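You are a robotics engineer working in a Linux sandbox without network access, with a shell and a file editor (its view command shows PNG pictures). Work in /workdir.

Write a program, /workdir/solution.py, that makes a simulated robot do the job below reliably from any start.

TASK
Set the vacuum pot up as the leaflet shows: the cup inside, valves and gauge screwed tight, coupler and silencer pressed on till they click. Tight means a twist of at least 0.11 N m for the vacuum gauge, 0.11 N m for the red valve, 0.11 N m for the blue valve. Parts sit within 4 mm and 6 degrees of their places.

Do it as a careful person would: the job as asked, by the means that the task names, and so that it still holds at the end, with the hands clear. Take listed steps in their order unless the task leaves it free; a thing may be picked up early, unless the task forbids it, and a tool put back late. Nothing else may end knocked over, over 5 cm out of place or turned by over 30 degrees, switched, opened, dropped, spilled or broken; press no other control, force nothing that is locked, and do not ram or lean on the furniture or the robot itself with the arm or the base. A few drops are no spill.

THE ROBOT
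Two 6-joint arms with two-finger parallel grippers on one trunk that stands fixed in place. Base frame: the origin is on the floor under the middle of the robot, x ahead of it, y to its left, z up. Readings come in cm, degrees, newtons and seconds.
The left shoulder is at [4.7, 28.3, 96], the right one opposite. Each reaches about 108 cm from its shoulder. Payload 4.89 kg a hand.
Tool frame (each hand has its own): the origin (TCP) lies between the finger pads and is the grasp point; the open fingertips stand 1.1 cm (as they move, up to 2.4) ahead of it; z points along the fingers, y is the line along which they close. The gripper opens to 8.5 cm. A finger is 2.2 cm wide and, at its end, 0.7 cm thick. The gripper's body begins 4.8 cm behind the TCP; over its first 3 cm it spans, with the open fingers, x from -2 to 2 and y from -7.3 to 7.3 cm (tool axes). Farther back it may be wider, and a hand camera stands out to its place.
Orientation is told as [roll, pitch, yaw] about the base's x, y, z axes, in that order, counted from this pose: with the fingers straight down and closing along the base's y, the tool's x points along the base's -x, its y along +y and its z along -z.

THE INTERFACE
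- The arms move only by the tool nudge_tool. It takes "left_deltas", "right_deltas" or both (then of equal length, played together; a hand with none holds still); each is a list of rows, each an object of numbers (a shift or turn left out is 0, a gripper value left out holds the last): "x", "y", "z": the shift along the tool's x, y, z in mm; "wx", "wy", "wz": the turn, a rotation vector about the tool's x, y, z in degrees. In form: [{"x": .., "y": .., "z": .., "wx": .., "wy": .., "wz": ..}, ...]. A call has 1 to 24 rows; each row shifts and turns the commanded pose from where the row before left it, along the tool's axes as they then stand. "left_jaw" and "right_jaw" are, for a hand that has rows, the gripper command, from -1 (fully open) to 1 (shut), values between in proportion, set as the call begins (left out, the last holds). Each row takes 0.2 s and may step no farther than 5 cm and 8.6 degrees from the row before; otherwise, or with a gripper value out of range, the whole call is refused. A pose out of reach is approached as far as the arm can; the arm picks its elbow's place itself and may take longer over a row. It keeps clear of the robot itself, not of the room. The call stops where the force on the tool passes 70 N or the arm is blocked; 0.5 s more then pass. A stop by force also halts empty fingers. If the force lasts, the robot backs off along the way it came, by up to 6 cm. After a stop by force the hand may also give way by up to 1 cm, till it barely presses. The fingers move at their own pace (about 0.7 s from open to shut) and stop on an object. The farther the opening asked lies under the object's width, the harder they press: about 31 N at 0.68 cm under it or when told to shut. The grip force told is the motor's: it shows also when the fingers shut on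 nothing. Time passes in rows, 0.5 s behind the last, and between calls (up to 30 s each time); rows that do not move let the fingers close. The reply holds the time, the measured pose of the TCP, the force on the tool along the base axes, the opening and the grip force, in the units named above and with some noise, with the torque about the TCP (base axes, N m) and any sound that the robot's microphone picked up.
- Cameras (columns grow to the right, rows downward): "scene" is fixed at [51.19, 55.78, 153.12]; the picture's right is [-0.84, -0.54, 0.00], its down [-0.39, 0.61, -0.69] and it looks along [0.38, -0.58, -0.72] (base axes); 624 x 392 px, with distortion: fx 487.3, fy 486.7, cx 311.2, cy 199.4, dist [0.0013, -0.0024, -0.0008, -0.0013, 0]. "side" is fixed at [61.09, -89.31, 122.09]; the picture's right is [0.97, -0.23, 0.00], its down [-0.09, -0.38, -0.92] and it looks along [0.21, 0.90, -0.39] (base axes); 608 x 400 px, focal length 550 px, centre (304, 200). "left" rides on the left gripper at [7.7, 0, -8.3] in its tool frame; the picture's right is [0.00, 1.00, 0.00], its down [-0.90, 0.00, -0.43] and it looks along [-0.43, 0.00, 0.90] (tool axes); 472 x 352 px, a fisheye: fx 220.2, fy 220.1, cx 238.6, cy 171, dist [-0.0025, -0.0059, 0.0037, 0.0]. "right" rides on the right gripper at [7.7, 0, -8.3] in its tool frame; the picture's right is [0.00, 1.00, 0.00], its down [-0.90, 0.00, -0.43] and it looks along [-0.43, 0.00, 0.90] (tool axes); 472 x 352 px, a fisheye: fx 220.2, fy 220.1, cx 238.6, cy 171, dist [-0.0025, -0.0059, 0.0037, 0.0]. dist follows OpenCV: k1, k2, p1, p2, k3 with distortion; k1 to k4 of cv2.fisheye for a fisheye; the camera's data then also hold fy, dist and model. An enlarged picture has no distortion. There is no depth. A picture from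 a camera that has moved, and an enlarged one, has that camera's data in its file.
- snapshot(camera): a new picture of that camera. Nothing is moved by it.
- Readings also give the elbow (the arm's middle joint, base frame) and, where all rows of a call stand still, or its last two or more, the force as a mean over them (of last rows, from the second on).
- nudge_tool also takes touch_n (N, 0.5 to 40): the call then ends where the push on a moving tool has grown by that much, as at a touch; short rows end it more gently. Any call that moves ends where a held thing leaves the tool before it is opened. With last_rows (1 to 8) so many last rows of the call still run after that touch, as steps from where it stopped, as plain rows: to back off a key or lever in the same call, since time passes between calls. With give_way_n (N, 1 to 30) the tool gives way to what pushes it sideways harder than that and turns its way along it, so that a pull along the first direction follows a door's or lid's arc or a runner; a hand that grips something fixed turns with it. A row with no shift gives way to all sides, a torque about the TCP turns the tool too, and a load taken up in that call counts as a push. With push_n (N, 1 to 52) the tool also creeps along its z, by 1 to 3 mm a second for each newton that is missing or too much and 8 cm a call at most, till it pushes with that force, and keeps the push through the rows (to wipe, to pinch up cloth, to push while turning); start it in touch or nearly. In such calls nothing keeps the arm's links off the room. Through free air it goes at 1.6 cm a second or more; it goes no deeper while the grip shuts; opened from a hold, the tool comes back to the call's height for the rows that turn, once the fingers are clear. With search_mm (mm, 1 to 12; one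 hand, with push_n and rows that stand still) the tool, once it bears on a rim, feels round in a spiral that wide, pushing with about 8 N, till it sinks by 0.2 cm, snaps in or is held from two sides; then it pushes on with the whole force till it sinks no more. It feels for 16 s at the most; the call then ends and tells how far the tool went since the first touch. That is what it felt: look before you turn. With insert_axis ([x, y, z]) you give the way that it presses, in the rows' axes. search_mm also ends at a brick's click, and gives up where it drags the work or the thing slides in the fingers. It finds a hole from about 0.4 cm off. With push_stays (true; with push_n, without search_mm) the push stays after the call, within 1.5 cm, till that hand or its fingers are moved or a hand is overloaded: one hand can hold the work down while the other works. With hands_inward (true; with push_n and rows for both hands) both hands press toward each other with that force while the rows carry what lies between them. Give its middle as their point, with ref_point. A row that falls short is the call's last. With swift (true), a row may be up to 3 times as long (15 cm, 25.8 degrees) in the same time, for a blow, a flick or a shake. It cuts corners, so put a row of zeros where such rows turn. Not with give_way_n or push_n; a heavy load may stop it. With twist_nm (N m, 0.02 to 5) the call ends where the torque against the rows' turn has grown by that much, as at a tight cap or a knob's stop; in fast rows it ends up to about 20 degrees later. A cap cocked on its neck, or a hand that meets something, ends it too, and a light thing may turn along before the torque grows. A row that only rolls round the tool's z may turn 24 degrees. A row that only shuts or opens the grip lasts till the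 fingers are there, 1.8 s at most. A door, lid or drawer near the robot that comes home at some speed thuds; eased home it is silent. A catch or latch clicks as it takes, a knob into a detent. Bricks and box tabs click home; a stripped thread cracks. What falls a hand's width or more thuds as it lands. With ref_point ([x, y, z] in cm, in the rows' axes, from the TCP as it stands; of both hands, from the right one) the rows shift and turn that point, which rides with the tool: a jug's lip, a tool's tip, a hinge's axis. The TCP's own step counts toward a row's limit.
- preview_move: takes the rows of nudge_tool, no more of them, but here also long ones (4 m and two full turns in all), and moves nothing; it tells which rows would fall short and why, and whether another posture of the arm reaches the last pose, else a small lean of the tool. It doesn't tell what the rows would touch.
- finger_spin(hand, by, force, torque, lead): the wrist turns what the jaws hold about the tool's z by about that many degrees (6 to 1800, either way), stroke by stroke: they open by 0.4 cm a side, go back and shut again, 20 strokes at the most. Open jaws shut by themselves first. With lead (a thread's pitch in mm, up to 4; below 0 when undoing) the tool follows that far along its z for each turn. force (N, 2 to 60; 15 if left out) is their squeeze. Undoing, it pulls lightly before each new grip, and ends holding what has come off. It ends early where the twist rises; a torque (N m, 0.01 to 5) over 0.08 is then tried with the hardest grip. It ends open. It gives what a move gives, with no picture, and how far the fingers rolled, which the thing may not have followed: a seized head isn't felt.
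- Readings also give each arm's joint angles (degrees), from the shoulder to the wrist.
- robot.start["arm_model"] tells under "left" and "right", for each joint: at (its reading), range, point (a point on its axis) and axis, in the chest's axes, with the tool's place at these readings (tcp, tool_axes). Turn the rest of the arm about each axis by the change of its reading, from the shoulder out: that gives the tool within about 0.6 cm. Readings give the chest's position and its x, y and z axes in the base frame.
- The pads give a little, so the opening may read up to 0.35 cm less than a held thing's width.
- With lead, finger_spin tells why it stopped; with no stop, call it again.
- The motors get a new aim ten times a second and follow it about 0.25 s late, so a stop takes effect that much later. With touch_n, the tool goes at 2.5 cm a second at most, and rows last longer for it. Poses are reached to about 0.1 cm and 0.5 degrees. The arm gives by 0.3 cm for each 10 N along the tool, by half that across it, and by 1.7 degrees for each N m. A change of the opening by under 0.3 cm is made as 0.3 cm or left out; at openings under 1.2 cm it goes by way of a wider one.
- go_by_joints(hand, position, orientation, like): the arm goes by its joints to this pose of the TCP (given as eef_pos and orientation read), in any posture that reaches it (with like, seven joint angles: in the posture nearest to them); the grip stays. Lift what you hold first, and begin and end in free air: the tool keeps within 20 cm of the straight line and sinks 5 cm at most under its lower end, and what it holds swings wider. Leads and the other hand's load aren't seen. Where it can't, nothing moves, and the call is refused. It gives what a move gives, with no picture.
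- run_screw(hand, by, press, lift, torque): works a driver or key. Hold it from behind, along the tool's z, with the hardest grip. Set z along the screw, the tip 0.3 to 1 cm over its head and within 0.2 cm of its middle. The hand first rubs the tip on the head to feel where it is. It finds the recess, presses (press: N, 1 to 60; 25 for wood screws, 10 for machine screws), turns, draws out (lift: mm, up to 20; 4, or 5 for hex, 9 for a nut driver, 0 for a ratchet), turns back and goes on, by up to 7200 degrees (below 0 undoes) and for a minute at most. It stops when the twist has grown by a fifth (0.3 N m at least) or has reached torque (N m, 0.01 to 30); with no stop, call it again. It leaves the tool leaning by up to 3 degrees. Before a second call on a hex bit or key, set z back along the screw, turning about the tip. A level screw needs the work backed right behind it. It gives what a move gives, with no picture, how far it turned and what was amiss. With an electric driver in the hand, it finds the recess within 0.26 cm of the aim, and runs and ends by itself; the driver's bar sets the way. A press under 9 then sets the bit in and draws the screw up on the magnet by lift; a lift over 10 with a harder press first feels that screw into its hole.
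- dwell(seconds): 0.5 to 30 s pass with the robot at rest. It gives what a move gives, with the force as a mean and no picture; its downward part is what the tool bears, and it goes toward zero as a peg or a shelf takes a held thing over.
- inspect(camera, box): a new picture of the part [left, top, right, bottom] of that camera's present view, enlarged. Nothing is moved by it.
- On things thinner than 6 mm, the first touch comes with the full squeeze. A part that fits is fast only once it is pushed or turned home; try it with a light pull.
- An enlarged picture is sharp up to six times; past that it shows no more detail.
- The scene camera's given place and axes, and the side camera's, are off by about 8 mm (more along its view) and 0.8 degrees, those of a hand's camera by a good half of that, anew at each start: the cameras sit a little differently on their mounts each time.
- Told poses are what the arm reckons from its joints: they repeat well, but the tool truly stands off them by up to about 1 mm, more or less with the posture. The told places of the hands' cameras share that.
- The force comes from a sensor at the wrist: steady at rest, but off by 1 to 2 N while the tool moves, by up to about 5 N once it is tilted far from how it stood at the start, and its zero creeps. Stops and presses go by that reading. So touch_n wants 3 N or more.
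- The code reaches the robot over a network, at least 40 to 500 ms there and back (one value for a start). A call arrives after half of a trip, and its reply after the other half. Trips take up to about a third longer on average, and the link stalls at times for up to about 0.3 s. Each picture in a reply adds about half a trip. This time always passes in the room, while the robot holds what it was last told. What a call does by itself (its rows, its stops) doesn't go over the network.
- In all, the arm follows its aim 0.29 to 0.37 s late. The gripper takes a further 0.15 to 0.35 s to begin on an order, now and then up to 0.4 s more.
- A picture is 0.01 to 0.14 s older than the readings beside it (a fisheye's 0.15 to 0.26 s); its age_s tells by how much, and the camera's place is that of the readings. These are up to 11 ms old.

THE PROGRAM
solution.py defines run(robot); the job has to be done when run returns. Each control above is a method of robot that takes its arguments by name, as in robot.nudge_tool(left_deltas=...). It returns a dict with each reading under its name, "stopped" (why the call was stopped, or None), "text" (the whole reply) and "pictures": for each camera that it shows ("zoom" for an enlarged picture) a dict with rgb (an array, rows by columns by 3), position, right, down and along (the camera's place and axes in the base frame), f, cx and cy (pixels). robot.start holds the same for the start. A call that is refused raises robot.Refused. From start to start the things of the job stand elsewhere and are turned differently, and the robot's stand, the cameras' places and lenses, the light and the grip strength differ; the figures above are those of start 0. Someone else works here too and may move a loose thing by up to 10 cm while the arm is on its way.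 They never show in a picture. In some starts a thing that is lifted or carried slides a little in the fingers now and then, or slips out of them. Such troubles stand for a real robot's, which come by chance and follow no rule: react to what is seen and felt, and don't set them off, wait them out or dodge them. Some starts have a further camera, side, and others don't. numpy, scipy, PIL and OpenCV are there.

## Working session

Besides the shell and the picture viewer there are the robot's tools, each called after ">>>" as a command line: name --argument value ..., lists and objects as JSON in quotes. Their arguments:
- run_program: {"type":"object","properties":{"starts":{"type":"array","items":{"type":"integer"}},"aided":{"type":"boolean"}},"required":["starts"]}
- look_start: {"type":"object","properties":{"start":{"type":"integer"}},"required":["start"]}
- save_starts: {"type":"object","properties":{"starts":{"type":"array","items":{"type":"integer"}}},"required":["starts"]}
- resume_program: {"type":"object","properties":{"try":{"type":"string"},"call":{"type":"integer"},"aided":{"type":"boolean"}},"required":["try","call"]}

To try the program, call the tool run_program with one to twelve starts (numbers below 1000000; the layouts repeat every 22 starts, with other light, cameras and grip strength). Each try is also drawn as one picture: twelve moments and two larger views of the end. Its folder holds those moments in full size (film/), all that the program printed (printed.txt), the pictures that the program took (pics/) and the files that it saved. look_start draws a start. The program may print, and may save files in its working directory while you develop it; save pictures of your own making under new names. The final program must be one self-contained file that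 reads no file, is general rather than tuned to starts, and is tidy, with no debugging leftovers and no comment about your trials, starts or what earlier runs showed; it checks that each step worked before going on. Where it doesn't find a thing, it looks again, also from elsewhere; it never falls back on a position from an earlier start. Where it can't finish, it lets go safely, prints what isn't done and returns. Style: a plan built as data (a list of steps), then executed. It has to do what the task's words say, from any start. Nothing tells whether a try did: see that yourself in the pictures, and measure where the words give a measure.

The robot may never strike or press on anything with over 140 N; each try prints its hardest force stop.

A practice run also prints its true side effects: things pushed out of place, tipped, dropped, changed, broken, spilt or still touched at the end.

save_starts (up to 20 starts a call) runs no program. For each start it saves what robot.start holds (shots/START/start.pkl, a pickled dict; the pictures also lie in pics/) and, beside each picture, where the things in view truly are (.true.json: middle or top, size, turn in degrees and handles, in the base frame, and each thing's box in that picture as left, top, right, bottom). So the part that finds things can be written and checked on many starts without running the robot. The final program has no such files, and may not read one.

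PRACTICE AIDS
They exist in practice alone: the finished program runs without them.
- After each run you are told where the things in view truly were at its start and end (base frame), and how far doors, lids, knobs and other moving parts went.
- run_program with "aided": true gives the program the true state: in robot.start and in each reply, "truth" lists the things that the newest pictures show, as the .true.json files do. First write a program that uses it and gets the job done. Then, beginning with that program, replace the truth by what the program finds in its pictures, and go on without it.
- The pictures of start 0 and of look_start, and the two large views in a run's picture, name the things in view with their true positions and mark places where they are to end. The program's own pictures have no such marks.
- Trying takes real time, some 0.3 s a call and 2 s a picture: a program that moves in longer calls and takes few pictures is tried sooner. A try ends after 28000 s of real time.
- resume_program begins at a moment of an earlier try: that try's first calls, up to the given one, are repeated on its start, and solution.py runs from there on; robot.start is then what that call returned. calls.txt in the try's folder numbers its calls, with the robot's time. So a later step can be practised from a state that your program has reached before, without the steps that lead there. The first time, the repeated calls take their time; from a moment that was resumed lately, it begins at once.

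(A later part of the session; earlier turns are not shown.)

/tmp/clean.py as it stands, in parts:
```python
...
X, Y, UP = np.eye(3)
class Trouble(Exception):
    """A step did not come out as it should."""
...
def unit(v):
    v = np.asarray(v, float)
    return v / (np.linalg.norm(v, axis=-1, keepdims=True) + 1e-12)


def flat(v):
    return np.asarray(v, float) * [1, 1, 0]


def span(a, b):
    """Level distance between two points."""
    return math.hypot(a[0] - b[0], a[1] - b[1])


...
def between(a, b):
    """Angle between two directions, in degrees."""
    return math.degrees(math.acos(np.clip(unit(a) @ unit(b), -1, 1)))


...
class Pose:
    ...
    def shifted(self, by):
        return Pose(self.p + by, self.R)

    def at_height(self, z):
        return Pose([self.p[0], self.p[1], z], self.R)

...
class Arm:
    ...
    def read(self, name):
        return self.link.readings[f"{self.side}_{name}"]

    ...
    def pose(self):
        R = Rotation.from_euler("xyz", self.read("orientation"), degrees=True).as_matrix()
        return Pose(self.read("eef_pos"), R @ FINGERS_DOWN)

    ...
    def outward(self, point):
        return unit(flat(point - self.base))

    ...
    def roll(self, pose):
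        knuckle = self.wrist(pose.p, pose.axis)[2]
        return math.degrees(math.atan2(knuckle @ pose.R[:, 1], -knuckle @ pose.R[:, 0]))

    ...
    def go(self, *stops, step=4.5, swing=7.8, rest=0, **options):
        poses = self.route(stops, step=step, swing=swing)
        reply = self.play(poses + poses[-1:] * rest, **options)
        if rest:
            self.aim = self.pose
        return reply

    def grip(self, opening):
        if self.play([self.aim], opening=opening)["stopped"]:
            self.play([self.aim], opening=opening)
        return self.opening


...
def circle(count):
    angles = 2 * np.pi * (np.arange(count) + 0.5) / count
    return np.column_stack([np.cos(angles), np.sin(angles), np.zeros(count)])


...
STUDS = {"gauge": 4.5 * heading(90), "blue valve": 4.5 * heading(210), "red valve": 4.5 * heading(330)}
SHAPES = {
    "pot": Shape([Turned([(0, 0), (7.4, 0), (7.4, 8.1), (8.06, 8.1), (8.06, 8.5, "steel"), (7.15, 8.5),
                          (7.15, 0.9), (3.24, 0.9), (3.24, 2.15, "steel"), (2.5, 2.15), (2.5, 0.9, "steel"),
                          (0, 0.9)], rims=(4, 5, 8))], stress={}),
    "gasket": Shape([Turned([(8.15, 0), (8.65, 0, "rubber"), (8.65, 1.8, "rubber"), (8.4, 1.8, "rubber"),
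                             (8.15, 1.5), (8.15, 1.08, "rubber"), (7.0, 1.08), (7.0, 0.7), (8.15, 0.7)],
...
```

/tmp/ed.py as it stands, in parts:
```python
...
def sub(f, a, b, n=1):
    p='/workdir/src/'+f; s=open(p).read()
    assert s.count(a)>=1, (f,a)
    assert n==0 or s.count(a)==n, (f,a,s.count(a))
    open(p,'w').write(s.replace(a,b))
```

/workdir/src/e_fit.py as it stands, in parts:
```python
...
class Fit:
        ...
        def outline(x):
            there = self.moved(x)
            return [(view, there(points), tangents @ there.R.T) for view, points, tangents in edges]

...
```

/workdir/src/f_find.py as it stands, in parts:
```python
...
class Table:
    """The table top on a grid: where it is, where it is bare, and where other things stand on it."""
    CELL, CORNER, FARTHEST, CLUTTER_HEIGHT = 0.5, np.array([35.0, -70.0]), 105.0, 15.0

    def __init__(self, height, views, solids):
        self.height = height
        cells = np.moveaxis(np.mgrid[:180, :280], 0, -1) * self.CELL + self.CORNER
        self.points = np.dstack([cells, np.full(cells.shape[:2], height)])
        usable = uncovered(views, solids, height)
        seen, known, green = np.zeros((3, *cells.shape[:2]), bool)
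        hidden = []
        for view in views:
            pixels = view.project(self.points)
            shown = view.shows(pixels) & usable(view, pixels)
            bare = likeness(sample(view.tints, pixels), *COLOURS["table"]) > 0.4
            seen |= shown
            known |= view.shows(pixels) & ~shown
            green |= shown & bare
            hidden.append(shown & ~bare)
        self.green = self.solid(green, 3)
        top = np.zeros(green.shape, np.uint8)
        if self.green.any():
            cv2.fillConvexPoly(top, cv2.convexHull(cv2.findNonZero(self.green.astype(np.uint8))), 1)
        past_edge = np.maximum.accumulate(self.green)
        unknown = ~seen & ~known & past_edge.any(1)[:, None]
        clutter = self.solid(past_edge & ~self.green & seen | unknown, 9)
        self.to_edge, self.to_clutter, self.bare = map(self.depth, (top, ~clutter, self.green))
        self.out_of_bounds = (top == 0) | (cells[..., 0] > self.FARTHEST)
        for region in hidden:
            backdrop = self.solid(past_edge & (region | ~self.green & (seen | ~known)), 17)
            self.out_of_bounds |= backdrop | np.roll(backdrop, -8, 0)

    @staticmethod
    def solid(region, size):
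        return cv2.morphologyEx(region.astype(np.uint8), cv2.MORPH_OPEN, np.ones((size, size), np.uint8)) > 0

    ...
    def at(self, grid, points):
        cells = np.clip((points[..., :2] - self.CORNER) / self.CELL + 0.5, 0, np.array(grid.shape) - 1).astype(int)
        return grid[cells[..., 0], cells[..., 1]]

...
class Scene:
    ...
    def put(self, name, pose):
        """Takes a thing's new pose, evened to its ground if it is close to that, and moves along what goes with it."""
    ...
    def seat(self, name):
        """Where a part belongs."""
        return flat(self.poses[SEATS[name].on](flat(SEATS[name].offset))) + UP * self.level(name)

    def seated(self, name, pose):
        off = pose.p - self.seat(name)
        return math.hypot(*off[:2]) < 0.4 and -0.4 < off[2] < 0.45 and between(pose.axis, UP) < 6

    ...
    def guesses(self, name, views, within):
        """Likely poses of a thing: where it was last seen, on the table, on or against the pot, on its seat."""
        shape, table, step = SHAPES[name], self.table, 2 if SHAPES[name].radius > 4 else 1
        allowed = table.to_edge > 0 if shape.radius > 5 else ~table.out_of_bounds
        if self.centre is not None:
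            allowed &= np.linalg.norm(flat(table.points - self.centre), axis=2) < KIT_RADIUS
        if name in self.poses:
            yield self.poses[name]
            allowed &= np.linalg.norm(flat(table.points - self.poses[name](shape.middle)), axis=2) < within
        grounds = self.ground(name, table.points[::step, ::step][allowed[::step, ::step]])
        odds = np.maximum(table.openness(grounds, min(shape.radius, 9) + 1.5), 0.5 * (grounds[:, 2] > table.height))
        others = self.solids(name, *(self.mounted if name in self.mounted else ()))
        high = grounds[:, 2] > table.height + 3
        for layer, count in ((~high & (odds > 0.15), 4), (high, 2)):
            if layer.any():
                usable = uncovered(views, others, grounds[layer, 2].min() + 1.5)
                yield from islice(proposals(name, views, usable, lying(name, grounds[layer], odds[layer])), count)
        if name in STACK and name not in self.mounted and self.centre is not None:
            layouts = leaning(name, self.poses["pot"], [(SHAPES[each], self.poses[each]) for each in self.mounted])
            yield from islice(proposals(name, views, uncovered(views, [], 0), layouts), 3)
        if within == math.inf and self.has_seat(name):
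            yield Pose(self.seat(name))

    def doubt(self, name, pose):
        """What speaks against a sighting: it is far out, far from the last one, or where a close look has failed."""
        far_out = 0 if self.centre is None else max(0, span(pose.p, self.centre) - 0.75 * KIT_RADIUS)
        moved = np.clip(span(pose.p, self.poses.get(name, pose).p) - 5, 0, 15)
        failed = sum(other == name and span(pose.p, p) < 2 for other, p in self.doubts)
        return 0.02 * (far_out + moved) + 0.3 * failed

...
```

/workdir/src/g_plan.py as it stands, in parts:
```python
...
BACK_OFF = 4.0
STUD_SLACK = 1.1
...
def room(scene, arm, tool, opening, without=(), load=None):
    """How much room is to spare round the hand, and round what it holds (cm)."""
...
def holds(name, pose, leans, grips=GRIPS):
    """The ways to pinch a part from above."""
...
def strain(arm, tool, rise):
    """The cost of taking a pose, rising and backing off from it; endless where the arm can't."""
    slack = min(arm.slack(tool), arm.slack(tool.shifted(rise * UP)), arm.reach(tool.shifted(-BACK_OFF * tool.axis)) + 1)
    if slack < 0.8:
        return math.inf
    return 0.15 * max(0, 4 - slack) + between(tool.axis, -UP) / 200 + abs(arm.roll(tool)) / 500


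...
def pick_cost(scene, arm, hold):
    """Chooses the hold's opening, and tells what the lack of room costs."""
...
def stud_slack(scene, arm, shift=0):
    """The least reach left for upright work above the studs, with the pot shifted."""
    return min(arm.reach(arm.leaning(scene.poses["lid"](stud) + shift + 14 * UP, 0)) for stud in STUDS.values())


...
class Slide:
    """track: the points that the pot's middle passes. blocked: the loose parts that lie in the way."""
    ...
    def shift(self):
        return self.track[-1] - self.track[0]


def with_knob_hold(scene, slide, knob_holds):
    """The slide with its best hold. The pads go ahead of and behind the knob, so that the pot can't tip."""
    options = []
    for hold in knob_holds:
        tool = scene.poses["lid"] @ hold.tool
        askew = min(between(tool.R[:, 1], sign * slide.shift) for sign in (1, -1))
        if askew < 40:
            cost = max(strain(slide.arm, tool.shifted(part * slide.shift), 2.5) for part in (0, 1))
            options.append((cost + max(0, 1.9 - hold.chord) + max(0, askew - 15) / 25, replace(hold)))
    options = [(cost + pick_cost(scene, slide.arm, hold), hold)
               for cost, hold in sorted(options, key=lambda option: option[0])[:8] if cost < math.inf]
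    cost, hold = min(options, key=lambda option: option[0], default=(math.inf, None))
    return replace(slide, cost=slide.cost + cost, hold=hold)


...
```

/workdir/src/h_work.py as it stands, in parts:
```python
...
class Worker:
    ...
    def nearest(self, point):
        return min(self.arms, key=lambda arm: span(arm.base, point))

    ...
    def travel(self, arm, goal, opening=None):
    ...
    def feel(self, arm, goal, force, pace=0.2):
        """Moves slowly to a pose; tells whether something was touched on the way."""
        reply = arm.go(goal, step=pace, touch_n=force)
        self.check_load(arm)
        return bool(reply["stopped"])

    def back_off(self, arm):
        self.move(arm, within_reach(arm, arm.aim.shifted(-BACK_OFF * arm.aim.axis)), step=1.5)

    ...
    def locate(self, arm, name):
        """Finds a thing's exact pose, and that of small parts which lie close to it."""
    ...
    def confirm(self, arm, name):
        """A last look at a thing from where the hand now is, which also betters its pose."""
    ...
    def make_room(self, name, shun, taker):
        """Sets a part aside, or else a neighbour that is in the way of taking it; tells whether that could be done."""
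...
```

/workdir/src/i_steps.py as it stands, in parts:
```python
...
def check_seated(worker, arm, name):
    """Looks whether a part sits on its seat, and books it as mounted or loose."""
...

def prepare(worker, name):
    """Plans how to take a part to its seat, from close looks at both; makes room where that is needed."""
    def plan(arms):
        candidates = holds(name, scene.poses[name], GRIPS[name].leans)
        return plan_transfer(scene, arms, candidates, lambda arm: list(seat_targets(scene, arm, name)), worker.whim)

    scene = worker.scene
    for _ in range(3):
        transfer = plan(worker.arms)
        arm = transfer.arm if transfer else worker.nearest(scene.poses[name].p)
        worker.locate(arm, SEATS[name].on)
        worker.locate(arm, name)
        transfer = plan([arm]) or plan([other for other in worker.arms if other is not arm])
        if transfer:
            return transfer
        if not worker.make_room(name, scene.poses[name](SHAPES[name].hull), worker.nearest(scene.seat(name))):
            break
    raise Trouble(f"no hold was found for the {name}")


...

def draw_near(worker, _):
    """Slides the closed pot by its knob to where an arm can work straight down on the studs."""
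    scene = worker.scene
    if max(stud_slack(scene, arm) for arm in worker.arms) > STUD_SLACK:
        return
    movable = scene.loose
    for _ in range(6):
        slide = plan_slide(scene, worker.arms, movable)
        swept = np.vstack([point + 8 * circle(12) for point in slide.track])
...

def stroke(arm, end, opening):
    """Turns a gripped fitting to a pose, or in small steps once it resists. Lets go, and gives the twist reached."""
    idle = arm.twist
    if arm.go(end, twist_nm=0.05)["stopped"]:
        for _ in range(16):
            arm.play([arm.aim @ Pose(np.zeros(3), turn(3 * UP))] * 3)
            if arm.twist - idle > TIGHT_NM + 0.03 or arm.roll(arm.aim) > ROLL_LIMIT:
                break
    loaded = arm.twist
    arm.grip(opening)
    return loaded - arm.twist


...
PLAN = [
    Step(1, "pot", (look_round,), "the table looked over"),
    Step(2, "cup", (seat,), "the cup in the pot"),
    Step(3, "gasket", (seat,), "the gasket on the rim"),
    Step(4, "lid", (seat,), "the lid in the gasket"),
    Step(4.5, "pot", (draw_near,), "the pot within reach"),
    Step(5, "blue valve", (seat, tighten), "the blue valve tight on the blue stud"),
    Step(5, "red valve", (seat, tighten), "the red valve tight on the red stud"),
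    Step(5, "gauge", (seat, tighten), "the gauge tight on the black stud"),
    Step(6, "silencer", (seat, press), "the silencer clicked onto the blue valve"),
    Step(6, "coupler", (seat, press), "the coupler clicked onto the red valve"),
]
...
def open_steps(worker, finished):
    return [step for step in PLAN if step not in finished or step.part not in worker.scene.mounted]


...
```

View /tmp/a.png

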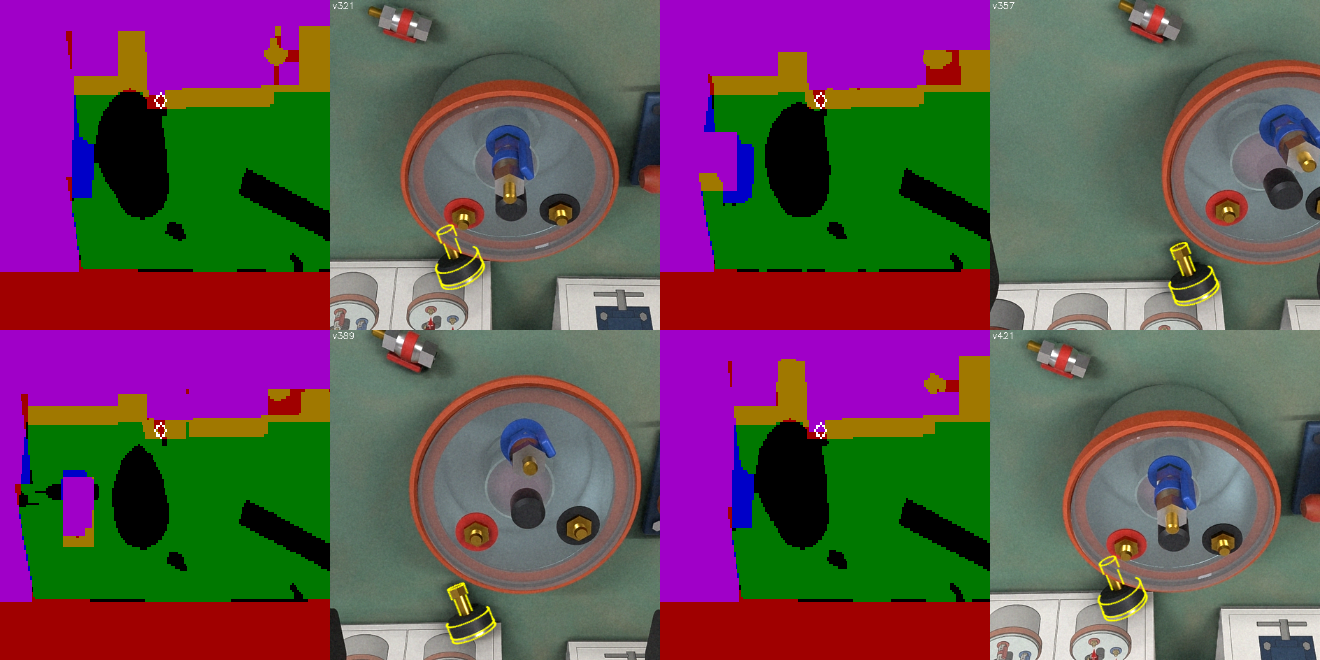

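```bash
cd /workdir/dev; export OMP_NUM_THREADS=1; cat > x.py <<'EOF'
from ed import sub
sub('f_find.py','''        self.out_of_bounds = (top == 0) | (cells[..., 0] > self.FARTHEST)
        for region in hidden:
            backdrop = self.solid(past_edge & (region | ~self.green & (seen | ~known)), 17)
            self.out_of_bounds |= backdrop | np.roll(backdrop, -8, 0)
''','''        backdrop = cells[..., 0] > self.FARTHEST
        for region in hidden:
            backdrop |= self.solid(past_edge & (region | ~self.green & (seen | ~known)), 17)
        self.out_of_bounds = (top == 0) | backdrop & (self.bare == 0) & np.roll(backdrop, 4, 0)
        self.fringe = backdrop | np.roll(backdrop, -8, 0)
''')
sub('f_find.py','35.0, -70.0]), 105.0, 15.0','35.0, -70.0]), 109.0, 15.0')
sub('f_find.py','''    """The table top on a grid: where it is, where it is bare, and where other things stand on it."""''','''    """The table top on a grid: where it is, where it is bare, and where other things stand on it.
    fringe: the foot of big things, such as the leaflet, whose drawings may pass for parts."""''')
sub('f_find.py','''        high = grounds[:, 2] > table.height + 3
        for layer, count in ((~high & (odds > 0.15), 4), (high, 2)):
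''','''        high = grounds[:, 2] > table.height + 3
        low, fringe = ~high & (odds > 0.15), table.at(table.fringe, grounds) & (shape.radius < 5)
        for layer, count in ((low & ~fringe, 4), (high, 2), (low & fringe, 2)):
''')
sub('f_find.py','''        """What speaks against a sighting: it is far out, far from the last one, or where a close look has failed."""
''','''        """What speaks against a sighting: far out, far from the last one, in the fringe, where a close look failed."""
''')
sub('f_find.py','''        return 0.02 * (far_out + moved) + 0.3 * failed''','''        fringe = SHAPES[name].radius < 5 and self.table.at(self.table.fringe, pose.p)
        return 0.02 * (far_out + moved) + 0.15 * fringe + 0.3 * failed''')

s=open('../src/g_plan.py').read()
a=s.index('def with_knob_hold(')
new='''def handles(scene):
    """The holds by which the closed pot may be slid: on its knob, or on the gauge once that is tight."""
    names = ["lid"] + ["gauge"] * ("gauge" in scene.home)
    return [hold for name in names for hold in holds(name, scene.poses[name], (0, 12, 24, 35, 45))]


def with_handle(scene, slide, candidates):
    """The slide with its best hold. The pads go ahead of and behind the handle, so that the pot can't tip."""
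    options = []
    for hold in candidates:
        tool = scene.poses[hold.name] @ hold.tool
        askew = min(between(tool.R[:, 1], sign * slide.shift) for sign in (1, -1))
        if askew < 40:
            cost = max(strain(slide.arm, tool.shifted(part * slide.shift), 2.5) for part in (0, 1))
            cost += 0.6 * abs(np.cross(scene.poses[hold.name].p - slide.track[0], unit(slide.shift))[2])
            options.append((cost + max(0, 1.9 - hold.chord) + max(0, askew - 15) / 25, replace(hold)))
    options = [(cost + pick_cost(scene, slide.arm, hold), hold)
               for cost, hold in sorted(options, key=lambda option: option[0])[:8] if cost < math.inf]
    cost, hold = min(options, key=lambda option: option[0], default=(math.inf, None))
    return replace(slide, cost=slide.cost + cost, hold=hold)


def plan_slide(scene, arms, movable, lack):
    """The best way to slide the pot. lack(arm, shift): what is amiss where it ends; endless where that won't do."""
    table, start = scene.table, scene.poses["pot"].p
    outlines = {name: cKDTree(scene.poses[name](np.vstack([SHAPES[name].hull, SHAPES[name].spots]))[:, :2])
                for name in scene.loose + ["board"] if name in scene.poses}
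    slides = []
    for shift, arm in product(([x, y, 0] for x in range(-24, 7, 1) for y in range(-36, 37, 2)), arms):
        end, amiss = start + shift, lack(arm, shift)
        if amiss == math.inf or table.at(table.to_edge, end) < 9:
            continue
        track = np.linspace(start, end, 25)
        gaps = {name: outline.query(track[:, :2])[0] - 7.4 for name, outline in outlines.items()}
        gaps["clutter"] = table.at(table.to_clutter, track) - 9
        blocked = [name for name, along in gaps.items() if along.min() < min(0.9, along[0] - 0.05)]
        if set(blocked) <= set(movable):
            crowding = sum(max(0, 5 - gaps[name][-1]) + max(0, 16 - span(end, scene.poses[name](7 * UP)))
                           for name in scene.loose if name not in blocked)
            cost = (amiss + 0.04 * np.linalg.norm(shift) + 0.12 * crowding + 2.5 * len(blocked)
                    + 0.2 * max(0, 19 - table.at(table.to_edge, end)))
            slides.append(Slide(arm, track, blocked, cost))
    candidates = [hold for hold in handles(scene)
                  if room(scene, arms[0], scene.poses[hold.name] @ hold.tool, hold.width + 0.7) > 0.05]
    options = (with_handle(scene, slide, candidates) for slide in sorted(slides, key=lambda slide: slide.cost)[:400])
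    options = list(islice((slide for slide in options if slide.cost < math.inf), 20))
    if not options:
        raise Trouble("there is no free place to slide the pot to")
    return min(options, key=lambda slide: slide.cost)
'''
open('../src/g_plan.py','w').write(s[:a]+new)

s=open('../src/i_steps.py').read()
a=s.index('def draw_near('); b=s.index('def stroke(')
s=s[:a]+s[b:]
new='''def slide_pot(worker, movable, lack):
    """Slides the closed pot over the table to a better place, with the movable parts first taken out of its way."""
    scene = worker.scene
    for _ in range(6):
        slide = plan_slide(scene, worker.arms, movable, lack)
        if not slide.blocked:
            break
        if not worker.make_room(slide.blocked[0], slide.swept, slide.arm):
            movable.remove(slide.blocked[0])
    worker.locate(slide.arm, "lid")
    slide = plan_slide(scene, [slide.arm], [], lack)
    arm, hold = slide.arm, slide.hold
    tool = scene.poses[hold.name] @ hold.tool
    worker.travel(arm, tool.shifted(-BACK_OFF * tool.axis), hold.opening)
    worker.confirm(arm, "lid")
    if worker.feel(arm, tool, 5, pace=0.35) or abs(arm.grip(0) - hold.width) > 0.4:
        arm.grip(hold.opening)
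        raise Trouble(f"the fingers did not get hold of the {hold.name}")
    scene.home.discard(hold.name)
    stuck = worker.feel(arm, tool.shifted(slide.shift + 0.2 * unit(slide.shift)), 20, pace=0.5)
    slack = max(0.2, 2.2 * (arm.pose.p[2] - tool.p[2])) if stuck else 0.2
    arm.go(arm.aim.shifted(-slack * unit(slide.shift)).at_height(tool.p[2]), step=0.3, rest=2)
    scene.put("lid", scene.poses["lid"].shifted(flat(arm.pose.p - tool.p)))
    arm.grip(hold.opening)
    worker.back_off(arm)
    worker.locate(arm, "lid")
    if not scene.seated("lid", scene.poses["lid"]) and not check_seated(worker, arm, "lid"):
        raise Trouble("the lid has left its seat")
    return slide


def draw_near(worker, _):
    """Brings the closed pot to where an arm can work straight down on the studs."""
    def lack(arm, shift):
        slack = stud_slack(worker.scene, arm, shift)
        return 0.3 * max(0, 3 - slack) if slack > STUD_SLACK + 0.6 else math.inf

    def near():
        return max(stud_slack(worker.scene, arm) for arm in worker.arms) > STUD_SLACK

    if not near():
        slide_pot(worker, worker.scene.loose, lack)
    if not near():
        raise Trouble("the pot did not come near enough")


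def fetch_out(worker, name):
    """Sets aside a part that lies behind or against the closed pot, with the pot slid away for that time.
    Tells whether this was the case."""
    def lack(_, shift):
        away = np.linalg.norm(flat(lane - scene.poses["pot"].p - shift), axis=1).min()
        return 0.4 * max(0, 20 - away) if away > 15.5 else math.inf

    scene = worker.scene
    place = scene.poses[name](SHAPES[name].middle)
    taker = worker.nearest(place)
    lane = np.linspace(place, place - 14 * taker.outward(place), 8)
    if "lid" not in scene.mounted or lack(taker, 0) < math.inf:
        return False
    slide = slide_pot(worker, [other for other in scene.loose if other != name], lack)
    worker.make_room(name, np.vstack([slide.swept, lane]), taker)
    draw_near(worker, name)
    return True


'''
a=s.index('def prepare(')
s=s[:a]+new+s[a:]
open('../src/i_steps.py','w').write(s)
sub('i_steps.py','''        if not worker.make_room(name, scene.poses[name](SHAPES[name].hull), worker.nearest(scene.seat(name))):
            break
''','''        shun, taker = scene.poses[name](SHAPES[name].hull), worker.nearest(scene.seat(name))
        if not worker.make_room(name, shun, taker) and not fetch_out(worker, name):
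            break
''')
sub('i_steps.py','(seat, tighten), "the blue','(draw_near, seat, tighten), "the blue')
sub('i_steps.py','(seat, tighten), "the red','(draw_near, seat, tighten), "the red')
sub('i_steps.py','(seat, tighten), "the gauge','(draw_near, seat, tighten), "the gauge')
sub('i_steps.py','"silencer", (seat, press)','"silencer", (draw_near, seat, press)')
sub('i_steps.py','"coupler", (seat, press)','"coupler", (draw_near, seat, press)')
sub('i_steps.py','''    return [step for step in PLAN if step not in finished or step.part not in worker.scene.mounted]''','''    """The steps that are not done, or that have come undone."""
    scene = worker.scene
    return [step for step in PLAN if step not in finished or step.part not in scene.mounted
            or step.part in STUDS and step.part not in scene.home]''')
sub('g_plan.py','''        return self.track[-1] - self.track[0]
''','''        return self.track[-1] - self.track[0]

    @property
    def swept(self):
        return np.vstack([point + 8 * circle(12) for point in self.track])
''')
EOF
python3 x.py; sed -i 's/t = Table.__new__(Table); t.__dict__.update(pickle.load(open(ups\[-1\], .rb.))\[.table.\])/&; t.__dict__.setdefault("fringe", t.out_of_bounds \& False)/' off.py; grep -n fringe off.py | cut -c1-80; cat sr.py t11.py t16.py
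```

```text
58:    t = Table.__new__(Table); t.__dict__.update(pickle.load(open(ups[-1], 'rb
from off import *
ims=[]
for a in sys.argv[1:]:
    run,n,name=a.split(':'); n=int(n)
    d=state(run,n,'update'); sc=d['scene']; t=d['truth'][NAMES[name]]; c=np.array(t['centre']); sc.poses.pop(name,None); sc.table=Table(sc.table.height,d['V'],sc.solids(*[k for k in LOOKS if SHAPES[k].radius<4.1 and k not in sc.mounted and k!='cup']))
    print(run,n,c,t['tilt'],'oob',sc.table.at(sc.table.out_of_bounds,c))
    R=Scene.refit
    def rf(s,name,g,vs,**k):
        r=R(s,name,g,vs,**k); print('   guess',boxmid(name,g).round(1),'t%d'%between(g.axis,UP),'->',boxmid(name,r.pose).round(1),'t%d'%between(r.pose.axis,UP),'%.2f+%.2f'%(r.colour,r.outline),len(vs)); return r
    Scene.refit=rf; s=sc.search(name,d['V']); Scene.refit=R
    for v in best_views(d['V'],SHAPES[name],Pose(c-SHAPES[name].middle))[:3]:
        r=int(v.pixels(SHAPES[name].radius+2,c)); full=drawn(v,SHAPES[name],s.pose) if s.pose else img(v)
        p=v.project(c).astype(int); im=np.pad(full,((r,r),(r,r),(0,0)))[max(p[1],0):p[1]+2*r,max(p[0],0):p[0]+2*r]; ims.append(cv2.resize(im,(220,220)))
    while len(ims)%3: ims.append(np.zeros((220,220,3),np.uint8))
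sheet(ims,cols=6)
from off import *
for d in states(sys.argv[1],'update'):
    sc=d['scene']; t0=time.time()
    pot=sc.poses['pot']
    for k in list(sc.poses):
        if k not in sc.mounted: del sc.poses[k]
    if sc.mounted==['pot']: sc.poses={}
    sc.update(d['V']); row=[]
    for name in LOOKS:
        if name in sc.mounted and name!=sc.top: continue
        t=d['truth'].get(NAMES[name])
        if name not in sc.poses: row.append(f'{name} MISSING'); continue
        e=np.linalg.norm(boxmid(name,sc.poses[name])-t['centre']); dt=between(sc.poses[name].axis,UP)-t['tilt']
        if e>.4 or abs(dt)>12: row.append(f'{name} err {e:.1f} dt {dt:.0f} (tilt {t["tilt"]})')
    print(d['id'],sc.mounted[-1],row,'%.0fs'%(time.time()-t0),flush=True)
from off import *
name=sys.argv[1]
for a in sys.argv[2:]:
  run,lo,hi=a.split(':')
  for f in sorted(glob.glob(f'/workdir/runs/{run}/s*_update.pkl')):
    n=int(f.split('/')[-1][1:].split('_')[0])
    if not int(lo)<=n<=int(hi): continue
    d=state(run,n,'update'); sc=d['scene']; t=d['truth'][NAMES[name]]; sc.poses.pop(name,None); sc.centre=sc.poses['pot'].p-8*X; t0=time.time()
    R=Scene.refit; G=[]
    def rf(s,name,g,vs,**k):
        r=R(s,name,g,vs,**k); G.append('%.1f/%.1f:%.2f+%.2f'%(np.linalg.norm(boxmid(name,g)-t['centre']),np.linalg.norm(boxmid(name,r.pose)-t['centre']),r.colour,r.outline)); return r
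    Scene.refit=rf; s=sc.search(name,d['V']); Scene.refit=R
    print(run,n,t['centre'],t['tilt'],'->',s.pose and ((boxmid(name,s.pose)-t['centre']).round(1),round(between(s.pose.axis,UP))),'%.2f'%s.worth,'%.0fs'%(time.time()-t0),*G,flush=True)
```

```bash
cd /workdir; ls; ls src dev; wc -l src/*.py; cat dev/b.sh
```

```text
dev
pics
runs
shots
solution.py
src
start0
dev:
b.sh
cal1.py
cal2.py
dim1.py
dim2.py
drop.py
dry.py
e1.py
e10.py
e11.py
e12.py
e13.py
e2.py
e3.py
e4.py
e5.py
e6.py
e7.py
e8.py
e9.py
ed.py
f1.py
fake.py
hooks.py
hooks_old.py
lay.py
lg.sh
lib0.py
mc.py
mkdump.py
mountL0.npy
off.py
resume.py
sheet.py
sr.py
t1.py
t10.py
t11.py
t12.py
t14.py
t15.py
t16.py
t2.py
t3.py
t4.py
t5.py
t6.py
t7.py
t8.py
t9.py
vis0.py
x.py

src:
a_base.py
b_arm.py
c_view.py
d_shape.py
e_fit.py
f_find.py
g_plan.py
h_work.py
i_steps.py
    99 src/a_base.py
   174 src/b_arm.py
   201 src/c_view.py
   245 src/d_shape.py
   130 src/e_fit.py
   409 src/f_find.py
   390 src/g_plan.py
   363 src/h_work.py
   285 src/i_steps.py
  2296 total
#!/bin/bash
cd /workdir; cat src/[a-y]_*.py dev/hooks.py "$@" > solution.py
```

```bash
cd /workdir; cat src/h_work.py
```

```text
# ---------------------------------------------------------------- the robot at work

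USUAL_TABLE_HEIGHT = 75.0
SURVEY_HEIGHT = 104.0
SURVEY_ROWS = {"left": (7, 22, 37), "right": (-7, -21, -35)}
SURVEY_SHIFTS = ((77, 0), (82, 7), (69, -7))


class Worker:
    """Looks, moves and hands parts about, and keeps the scene up to date."""

    def __init__(self, robot):
        self.link = Link(robot)
        self.arms = [Arm(self.link, side) for side in SIDES]
        self.scene = Scene(Table(USUAL_TABLE_HEIGHT, [], []))
        self.views, self.surveys, self.looks = {}, 0, 0
        self.held = self.source = None
        self.chance, self.setbacks = np.random.default_rng(0), 0

    def whim(self):
        return 0.6 * self.setbacks * self.chance.random()

    def nearest(self, point):
        return min(self.arms, key=lambda arm: span(arm.base, point))

    # ---- moving

    def load(self, arm):
        return self.held.hold if self.held and self.held.arm is arm else None

    def check_load(self, arm):
        hold = self.load(arm)
        if hold and (arm.opening < hold.width - 0.9 or not arm.gripping):
            self.scene.poses[hold.name] = self.scene.dropped(hold.name, arm.pose @ hold.tool.inverse())
            self.held = None
            raise Trouble(f"the {hold.name} slipped out of the fingers")

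    def move(self, arm, *stops, **options):
        """A move that is to end where it was sent."""
        for _ in range(3):
            reply = arm.go(*stops, rest=2, **options)
            self.check_load(arm)
            stops, miss = stops[-1:], np.linalg.norm(arm.pose.p - stops[-1].p)
            if reply["stopped"] or not 0.3 < miss < 3:
                break
        if miss > 0.6:
            raise Trouble(f"the {arm.side} arm fell short: {reply['stopped'] or 'out of reach'}")

    def travel(self, arm, goal, opening=None):
        for other in self.arms:
            if other is not arm and span(other.pose.p, other.parking.p) > 3:
                self.move(other, *plan_way(self.scene, other, other.parking, self.load(other)))
        if opening is not None and opening < arm.opening - 0.2:
            arm.grip(opening)
        hold = self.load(arm)
        self.move(arm, *plan_way(self.scene, arm, goal, hold), step=GRIPS[hold.name].pace if hold else 4.5)
        if opening is not None and opening > arm.opening + 0.2:
            arm.grip(opening)

    def feel(self, arm, goal, force, pace=0.2):
        """Moves slowly to a pose; tells whether something was touched on the way."""
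        reply = arm.go(goal, step=pace, touch_n=force)
        self.check_load(arm)
        return bool(reply["stopped"])

    def back_off(self, arm):
        self.move(arm, within_reach(arm, arm.aim.shifted(-BACK_OFF * arm.aim.axis)), step=1.5)

    def park(self):
        for arm in self.arms:
            self.move(arm, *plan_way(self.scene, arm, arm.parking, self.load(arm)))

    # ---- looking

    def get_ready(self, arm):
        """Learns how the hand's camera sits and how it renders colours. Gives the pads' outlines that it used."""
        found = []
        for x, y in ((66, 0.5), (74, 0.2), (58, 0.7)):
            self.travel(arm, Pose([x, y * arm.base[1], SURVEY_HEIGHT], FINGERS_DOWN), FULL_OPENING)
            arm.cast = arm.cast + colour_cast(enlarge(arm, [82, y * arm.base[1], self.scene.table.height], 16))
            found.append(calibrate(arm))
            arm.mount, share, pads = max(found, key=lambda calibration: calibration[1])
            if share > 0.7:
                break
        return pads

    def adjust_mounts(self, views, pads):
        """Betters the cameras' mounts, so that the pads and the big things on the table fit all views at once."""
        def outline(x):
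            for view in views + [view for view, _, _ in pads]:
                view.remount(x[:12].reshape(2, 6)[SIDES.index(view.side)])
            outlines = 6 * pads
            for (pose, edges), (dx, dy, spin) in zip(things, x[12:].reshape(-1, 3)):
                there = Pose([pose.p[0] + dx, pose.p[1] + dy, scene.table.height], turn(UP * spin) @ pose.R)
                outlines += [(view, there(points), tangents @ there.R.T) for view, points, tangents in edges]
            return outlines

        scene = self.scene
        things = [(pose, Fit(SHAPES[name], pose, views, scene.solids(name), STEADY).cues()[1])
                  for name, pose in scene.poses.items()
                  if name in ("pot", "gasket", "board", "cup") and pose.p[2] < scene.table.height + 0.6]
        start = np.r_[self.arms[0].mount, self.arms[1].mount, np.zeros(3 * len(things))]
        x = polish(outline, start, (6, 4, 3, 2), lambda x: 0.2 * x)[0]
        self.arms[0].mount, self.arms[1].mount = x[:6], x[6:12]

    def overview(self):
        """Pictures of the whole table from above; each time from somewhat different places."""
        x, sideways = SURVEY_SHIFTS[self.surveys % len(SURVEY_SHIFTS)]
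        self.surveys += 1
        views = []
        for arm in sorted(self.arms, key=lambda arm: -span(arm.pose.p, arm.parking.p)):
            for y in SURVEY_ROWS[arm.side]:
                spot = within_reach(arm, Pose([x, y + sideways, SURVEY_HEIGHT], FINGERS_DOWN))
                self.travel(arm, spot, FULL_OPENING)
                views += [enlarge(arm, [ahead, spot.p[1], self.scene.table.height], 16) for ahead in (69, 90)]
        return views

    def survey(self):
        self.scene.update(self.overview())

    def touch_table(self, views):
        """The height of the table top, felt with the fingertips at a bare spot."""
        table = Table(USUAL_TABLE_HEIGHT, views, [])
        reach = np.min([np.linalg.norm(flat(table.points - arm.base), axis=2) for arm in self.arms], 0)
        merit = np.minimum(table.bare, 8) - 0.02 * reach - 9 * (reach > 82)
        spot = table.points.reshape(-1, 3)[merit.argmax()]
        arm = self.nearest(spot)
        self.travel(arm, Pose(spot + 16 * UP, FINGERS_DOWN), 0.0)
        if not self.feel(arm, arm.aim.shifted(-26 * UP), 3, pace=0.4):
            raise Trouble("the table was not found")
        self.move(arm, arm.aim.shifted(0.6 * UP))
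        self.feel(arm, arm.aim.shifted(-1.2 * UP), 3, pace=0.08)
        height = arm.pose.p[2] - tip_depth(arm.opening)
        self.move(arm, arm.aim.shifted(16 * UP))
        return height

    def glance(self, arm, name, pose=None):
        shape = SHAPES[name]
        return enlarge(arm, (pose or self.scene.poses[name])(shape.middle), min(shape.radius + 1.6, 11))

    def examine(self, arm, name, *along):
        """The pose of a thing from close pictures, if they show it. The poses of those along with it are bettered."""
        scene, names = self.scene, (*along, name)
        for arm in sorted(self.arms, key=lambda other: other is not arm):
            tools = plan_looks(scene, arm, name, self.looks % 4)
            if tools:
                break
        else:
            raise Trouble(f"there is no place to look at the {name} from")
        shots = []
        for tool in tools:
            self.travel(arm, tool, FULL_OPENING)
            shots.append([self.glance(arm, each) for each in names])
        for each, views in zip(names, map(list, zip(*shots))):
            if each == name and each in scene.loose and SHAPES[each].radius < 5:
                seen = scene.search(each, views, within=2.5)
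            else:
                seen = scene.refit(each, scene.poses[each], views, thorough=each == name)
            if each in VALVES and seen.pose:
                seen = scene.with_lever(each, seen, views)
            if seen.worth >= LOOKS[each].sure and self.all_agree(each, seen, views):
                self.views[each] = views
                if each == name:
                    return seen.pose
                scene.put(each, seen.pose)
        self.looks += 1
        return None

    def all_agree(self, name, seen, views):
        """Whether no single view speaks against a sighting."""
        fits = [Fit(SHAPES[name], seen.pose, [view], self.scene.solids(name), STEADY) for view in views]
        return not any(fit.denied(0.55 * seen.worth) for fit in fits)

    def find(self, *names):
        for _ in range(3):
            if all(name in self.scene.poses for name in names):
                return
            self.survey()
        missing = [name for name in names if name not in self.scene.poses]
        if missing:
            raise Trouble(f"the {missing[0]} is not to be seen")

    def locate(self, arm, name):
        """Finds a thing's exact pose, and that of small parts which lie close to it."""
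        scene = self.scene
        near = [other for other in scene.loose if name in scene.loose and other != name and SHAPES[other].radius < 5
                and span(scene.poses[other].p, scene.poses[name].p) < 8 and SHAPES[name].radius < 5]
        pose = self.examine(arm, name, *near)
        if not pose:
            if name in scene.loose:
                scene.doubts.append((name, scene.poses.pop(name).p))
            raise Trouble(f"the {name} is not where it was")
        scene.put(name, pose)

    def confirm(self, arm, name):
        """A last look at a thing from where the hand now is, which also betters its pose."""
        scene, hold = self.scene, self.load(arm)
        others = scene.solids(name, hold and hold.name)
        held = [(SHAPES[hold.name], arm.pose @ hold.tool.inverse())] if hold else []
        shape, pose, view = SHAPES[name], scene.poses[name], self.glance(arm, name)
        if Fit(shape, pose, [view], others, STEADY, held=held).denied(0.75 * LOOKS[name].sure):
            raise Trouble(f"the {name} has moved")
        scene.put(name, Fit(shape, pose, self.views[name] + [view], others, STEADY, held=held).sighting(FINE).pose)

    def look_in_hand(self, arm):
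        """Corrects the hold if the part has slid in the fingers, and tells by how much (cm)."""
        def sighting(near, wide):
            spread = IN_HAND * [wide, 1, wide, 1, wide ** 2, 1]
            return Fit(shape, near, [view], self.scene.solids(hold.name), spread, arm.pose.R, hues=0).sighting()

        def slide(seen):
            shift, tip = seen.pose(shape.middle) - middle, between(seen.pose.axis, guess.axis)
            across = np.linalg.norm(np.cross(shift, unit(middle - view.camera.p)))
            return np.linalg.norm(shift) + 0.04 * tip if across > 0.2 or shift[2] < -0.45 or tip > 5 else 0.0

        hold = self.load(arm)
        shape, guess = SHAPES[hold.name], arm.pose @ hold.tool.inverse()
        view, middle = self.glance(arm, hold.name, guess), guess(shape.middle)
        seen = sighting(guess, 1)
        if seen.outline < 0.65 or slide(seen):
            seen = max([seen] + [sighting(near, 2.2) for near in (guess, seen.pose)],
                       key=lambda option: option.outline - 0.04 * slide(option))
        if seen.outline < 0.55:
            raise Trouble(f"the {hold.name} does not sit in the fingers as it should")
        if slide(seen):
            hold.tool = seen.pose.inverse() @ arm.pose
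        return slide(seen)

    # ---- handling

    def pick(self, transfer):
        scene, arm, hold = self.scene, transfer.arm, transfer.hold
        before = scene.poses[hold.name]
        tool = before @ hold.tool
        self.travel(arm, tool.shifted(-BACK_OFF * tool.axis), hold.opening)
        self.confirm(arm, hold.name)
        now = scene.poses[hold.name]
        tip = turn(unit(np.cross(before.axis, now.axis)) * between(before.axis, now.axis))
        tool = Pose(now.p, tip @ before.R) @ hold.tool
        self.move(arm, tool.shifted(-2.5 * tool.axis))
        if self.feel(arm, tool, 5, pace=0.35):
            self.move(arm, arm.aim.shifted(-0.1 * tool.axis))
        if np.linalg.norm(arm.pose.p - tool.p) > 0.45:
            raise Trouble(f"the fingers met something on their way to the {hold.name}")
        arm.grip(GRIPS[hold.name].squeeze)
        arm.play([arm.aim] * 2)
        missed = np.clip(hold.width - arm.opening - 0.1, 0, abs(hold.bulge))
        if not -0.55 < arm.opening - hold.width + missed < 0.35 or not arm.gripping:
            arm.grip(hold.opening)
            raise Trouble(f"the fingers did not get hold of the {hold.name}")
        hold.width -= missed
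        hold.tool @= Pose([0, -np.sign(hold.bulge) * missed / 2, (arm.pose.p - tool.p) @ tool.axis])
        self.held, self.source, gripped = transfer, arm.pose @ hold.tool.inverse(), arm.opening
        self.move(arm, within_reach(arm, arm.aim.shifted(max(2.5, scene.depth_in_pot(hold.name) + 1) * UP)), step=1.0)
        if arm.opening < gripped - 0.25:
            raise Trouble(f"the {hold.name} has slid in the fingers")

    def release(self, arm):
        hold = self.load(arm)
        self.scene.poses[hold.name], self.held = arm.pose @ hold.tool.inverse(), None
        arm.grip(hold.opening)
        self.back_off(arm)

    def set_down(self, arm, pose):
        """Lowers the held part till it bears, and lets go."""
        hold = self.load(arm)
        self.travel(arm, (pose @ hold.tool).shifted(2 * UP))
        self.look_in_hand(arm)
        tool = pose @ hold.tool
        self.move(arm, tool.shifted(1.2 * UP))
        self.feel(arm, tool.shifted(-3 * UP), 4)
        self.release(arm)

    def plan_aside(self, name, shun, taker, arms):
        """A transfer to a free spot, away from the points shun, where the part is easy to take for the arm taker."""
        targets = list(spare_targets(self.scene, name, shun, taker))
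        return plan_transfer(self.scene, arms, spare_holds(name, self.scene.poses[name]), lambda _: targets, self.whim)

    def set_aside(self, name, shun, taker):
        """Moves a loose part to a free spot; tells whether there was a hold for that."""
        transfer = self.plan_aside(name, shun, taker, self.arms)
        if transfer:
            self.locate(transfer.arm, name)
            transfer = self.plan_aside(name, shun, taker, self.arms)
        if transfer:
            self.pick(transfer)
            self.set_down(transfer.arm, transfer.target)
        return bool(transfer)

    def make_room(self, name, shun, taker):
        """Sets a part aside, or else a neighbour that is in the way of taking it; tells whether that could be done."""
        def hinders(other):
            pose = poses.pop(other)
            transfer = self.plan_aside(name, shun, taker, self.arms)
            poses[other] = pose
            return bool(transfer)

        poses = self.scene.poses
        if self.set_aside(name, shun, taker):
            return True
        away = {other: span(poses[other].p, poses[name].p) - SHAPES[other].radius for other in self.scene.loose}
        near = sorted((other for other in away if other != name and away[other] < 14), key=away.get)
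        culprits = list(filter(hinders, near)) or [other for other in near if away[other] < 6]
        shun = np.vstack([shun, poses[name].p + 6 * circle(12)])
        return any(self.set_aside(other, shun, taker) for other in culprits)

    def insert(self, arm, target):
        """Lowers the held part onto its seat; tells whether it went down all the way."""
        scene, hold = self.scene, self.load(arm)
        seat = SEATS[hold.name]

        def tool(rise=0.0):
            return Pose(scene.seat(hold.name) + rise * UP, target.R) @ hold.tool

        def height():
            return arm.pose.p[2] - tool().p[2]

        self.travel(arm, tool(seat.hover))
        self.confirm(arm, seat.on)
        slide = self.look_in_hand(arm)
        if slide > 0.7:
            spins = [(Pose(scene.seat(hold.name), turn(UP * spin) @ target.R), abs(spin) / 100)
                     for spin in range(-180, 180, 15)]
            target = best_target(scene, arm, hold, spins)[1]
            if not target or slide > 1.5:
                raise Trouble(f"the {hold.name} has slid too far in the fingers")
        if slide:
            self.travel(arm, tool(seat.hover))
        self.move(arm, tool(seat.lead + 0.6), step=0.5, touch_n=6)
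        touched, short = self.feel(arm, tool(-0.9), seat.touch), 0.5 * min(seat.lead, 0.8)
        first = height()
        if touched and first > short:
            touched = self.feel(arm, tool(-0.9), 5, pace=0.1)
        if touched and height() > max(short, first - 0.6 * seat.lead):
            arm.play([arm.aim] * 3, push_n=8, search_mm=5, insert_axis=[float(n) for n in -arm.aim.R[2]])
            self.check_load(arm)
        if touched and -0.55 < height() < np.clip(first - 0.6 * seat.lead, short, short + 0.4):
            return True
        self.move(arm, arm.pose.at_height(tool(seat.hover).p[2]), step=1.0)
        return False

    def recover(self):
        """After a trouble: puts back what is held, frees the hands and looks at the table anew."""
        self.let_go()
        self.survey()

    def let_go(self):
        for arm in self.arms:
            arm.aim = arm.pose
            try:
                if self.load(arm):
                    self.set_down(arm, self.source)
                elif room(self.scene, arm, arm.pose, arm.opening) < 1.0:
                    if arm.gripping:
                        arm.grip(arm.opening + 1.2)
                    self.back_off(arm)
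            except Trouble as trouble:
                print(f"While letting go: {trouble}.")
                if self.load(arm):
                    self.feel(arm, arm.aim.at_height(self.scene.table.height), 4, pace=0.4)
                    self.release(arm)
```

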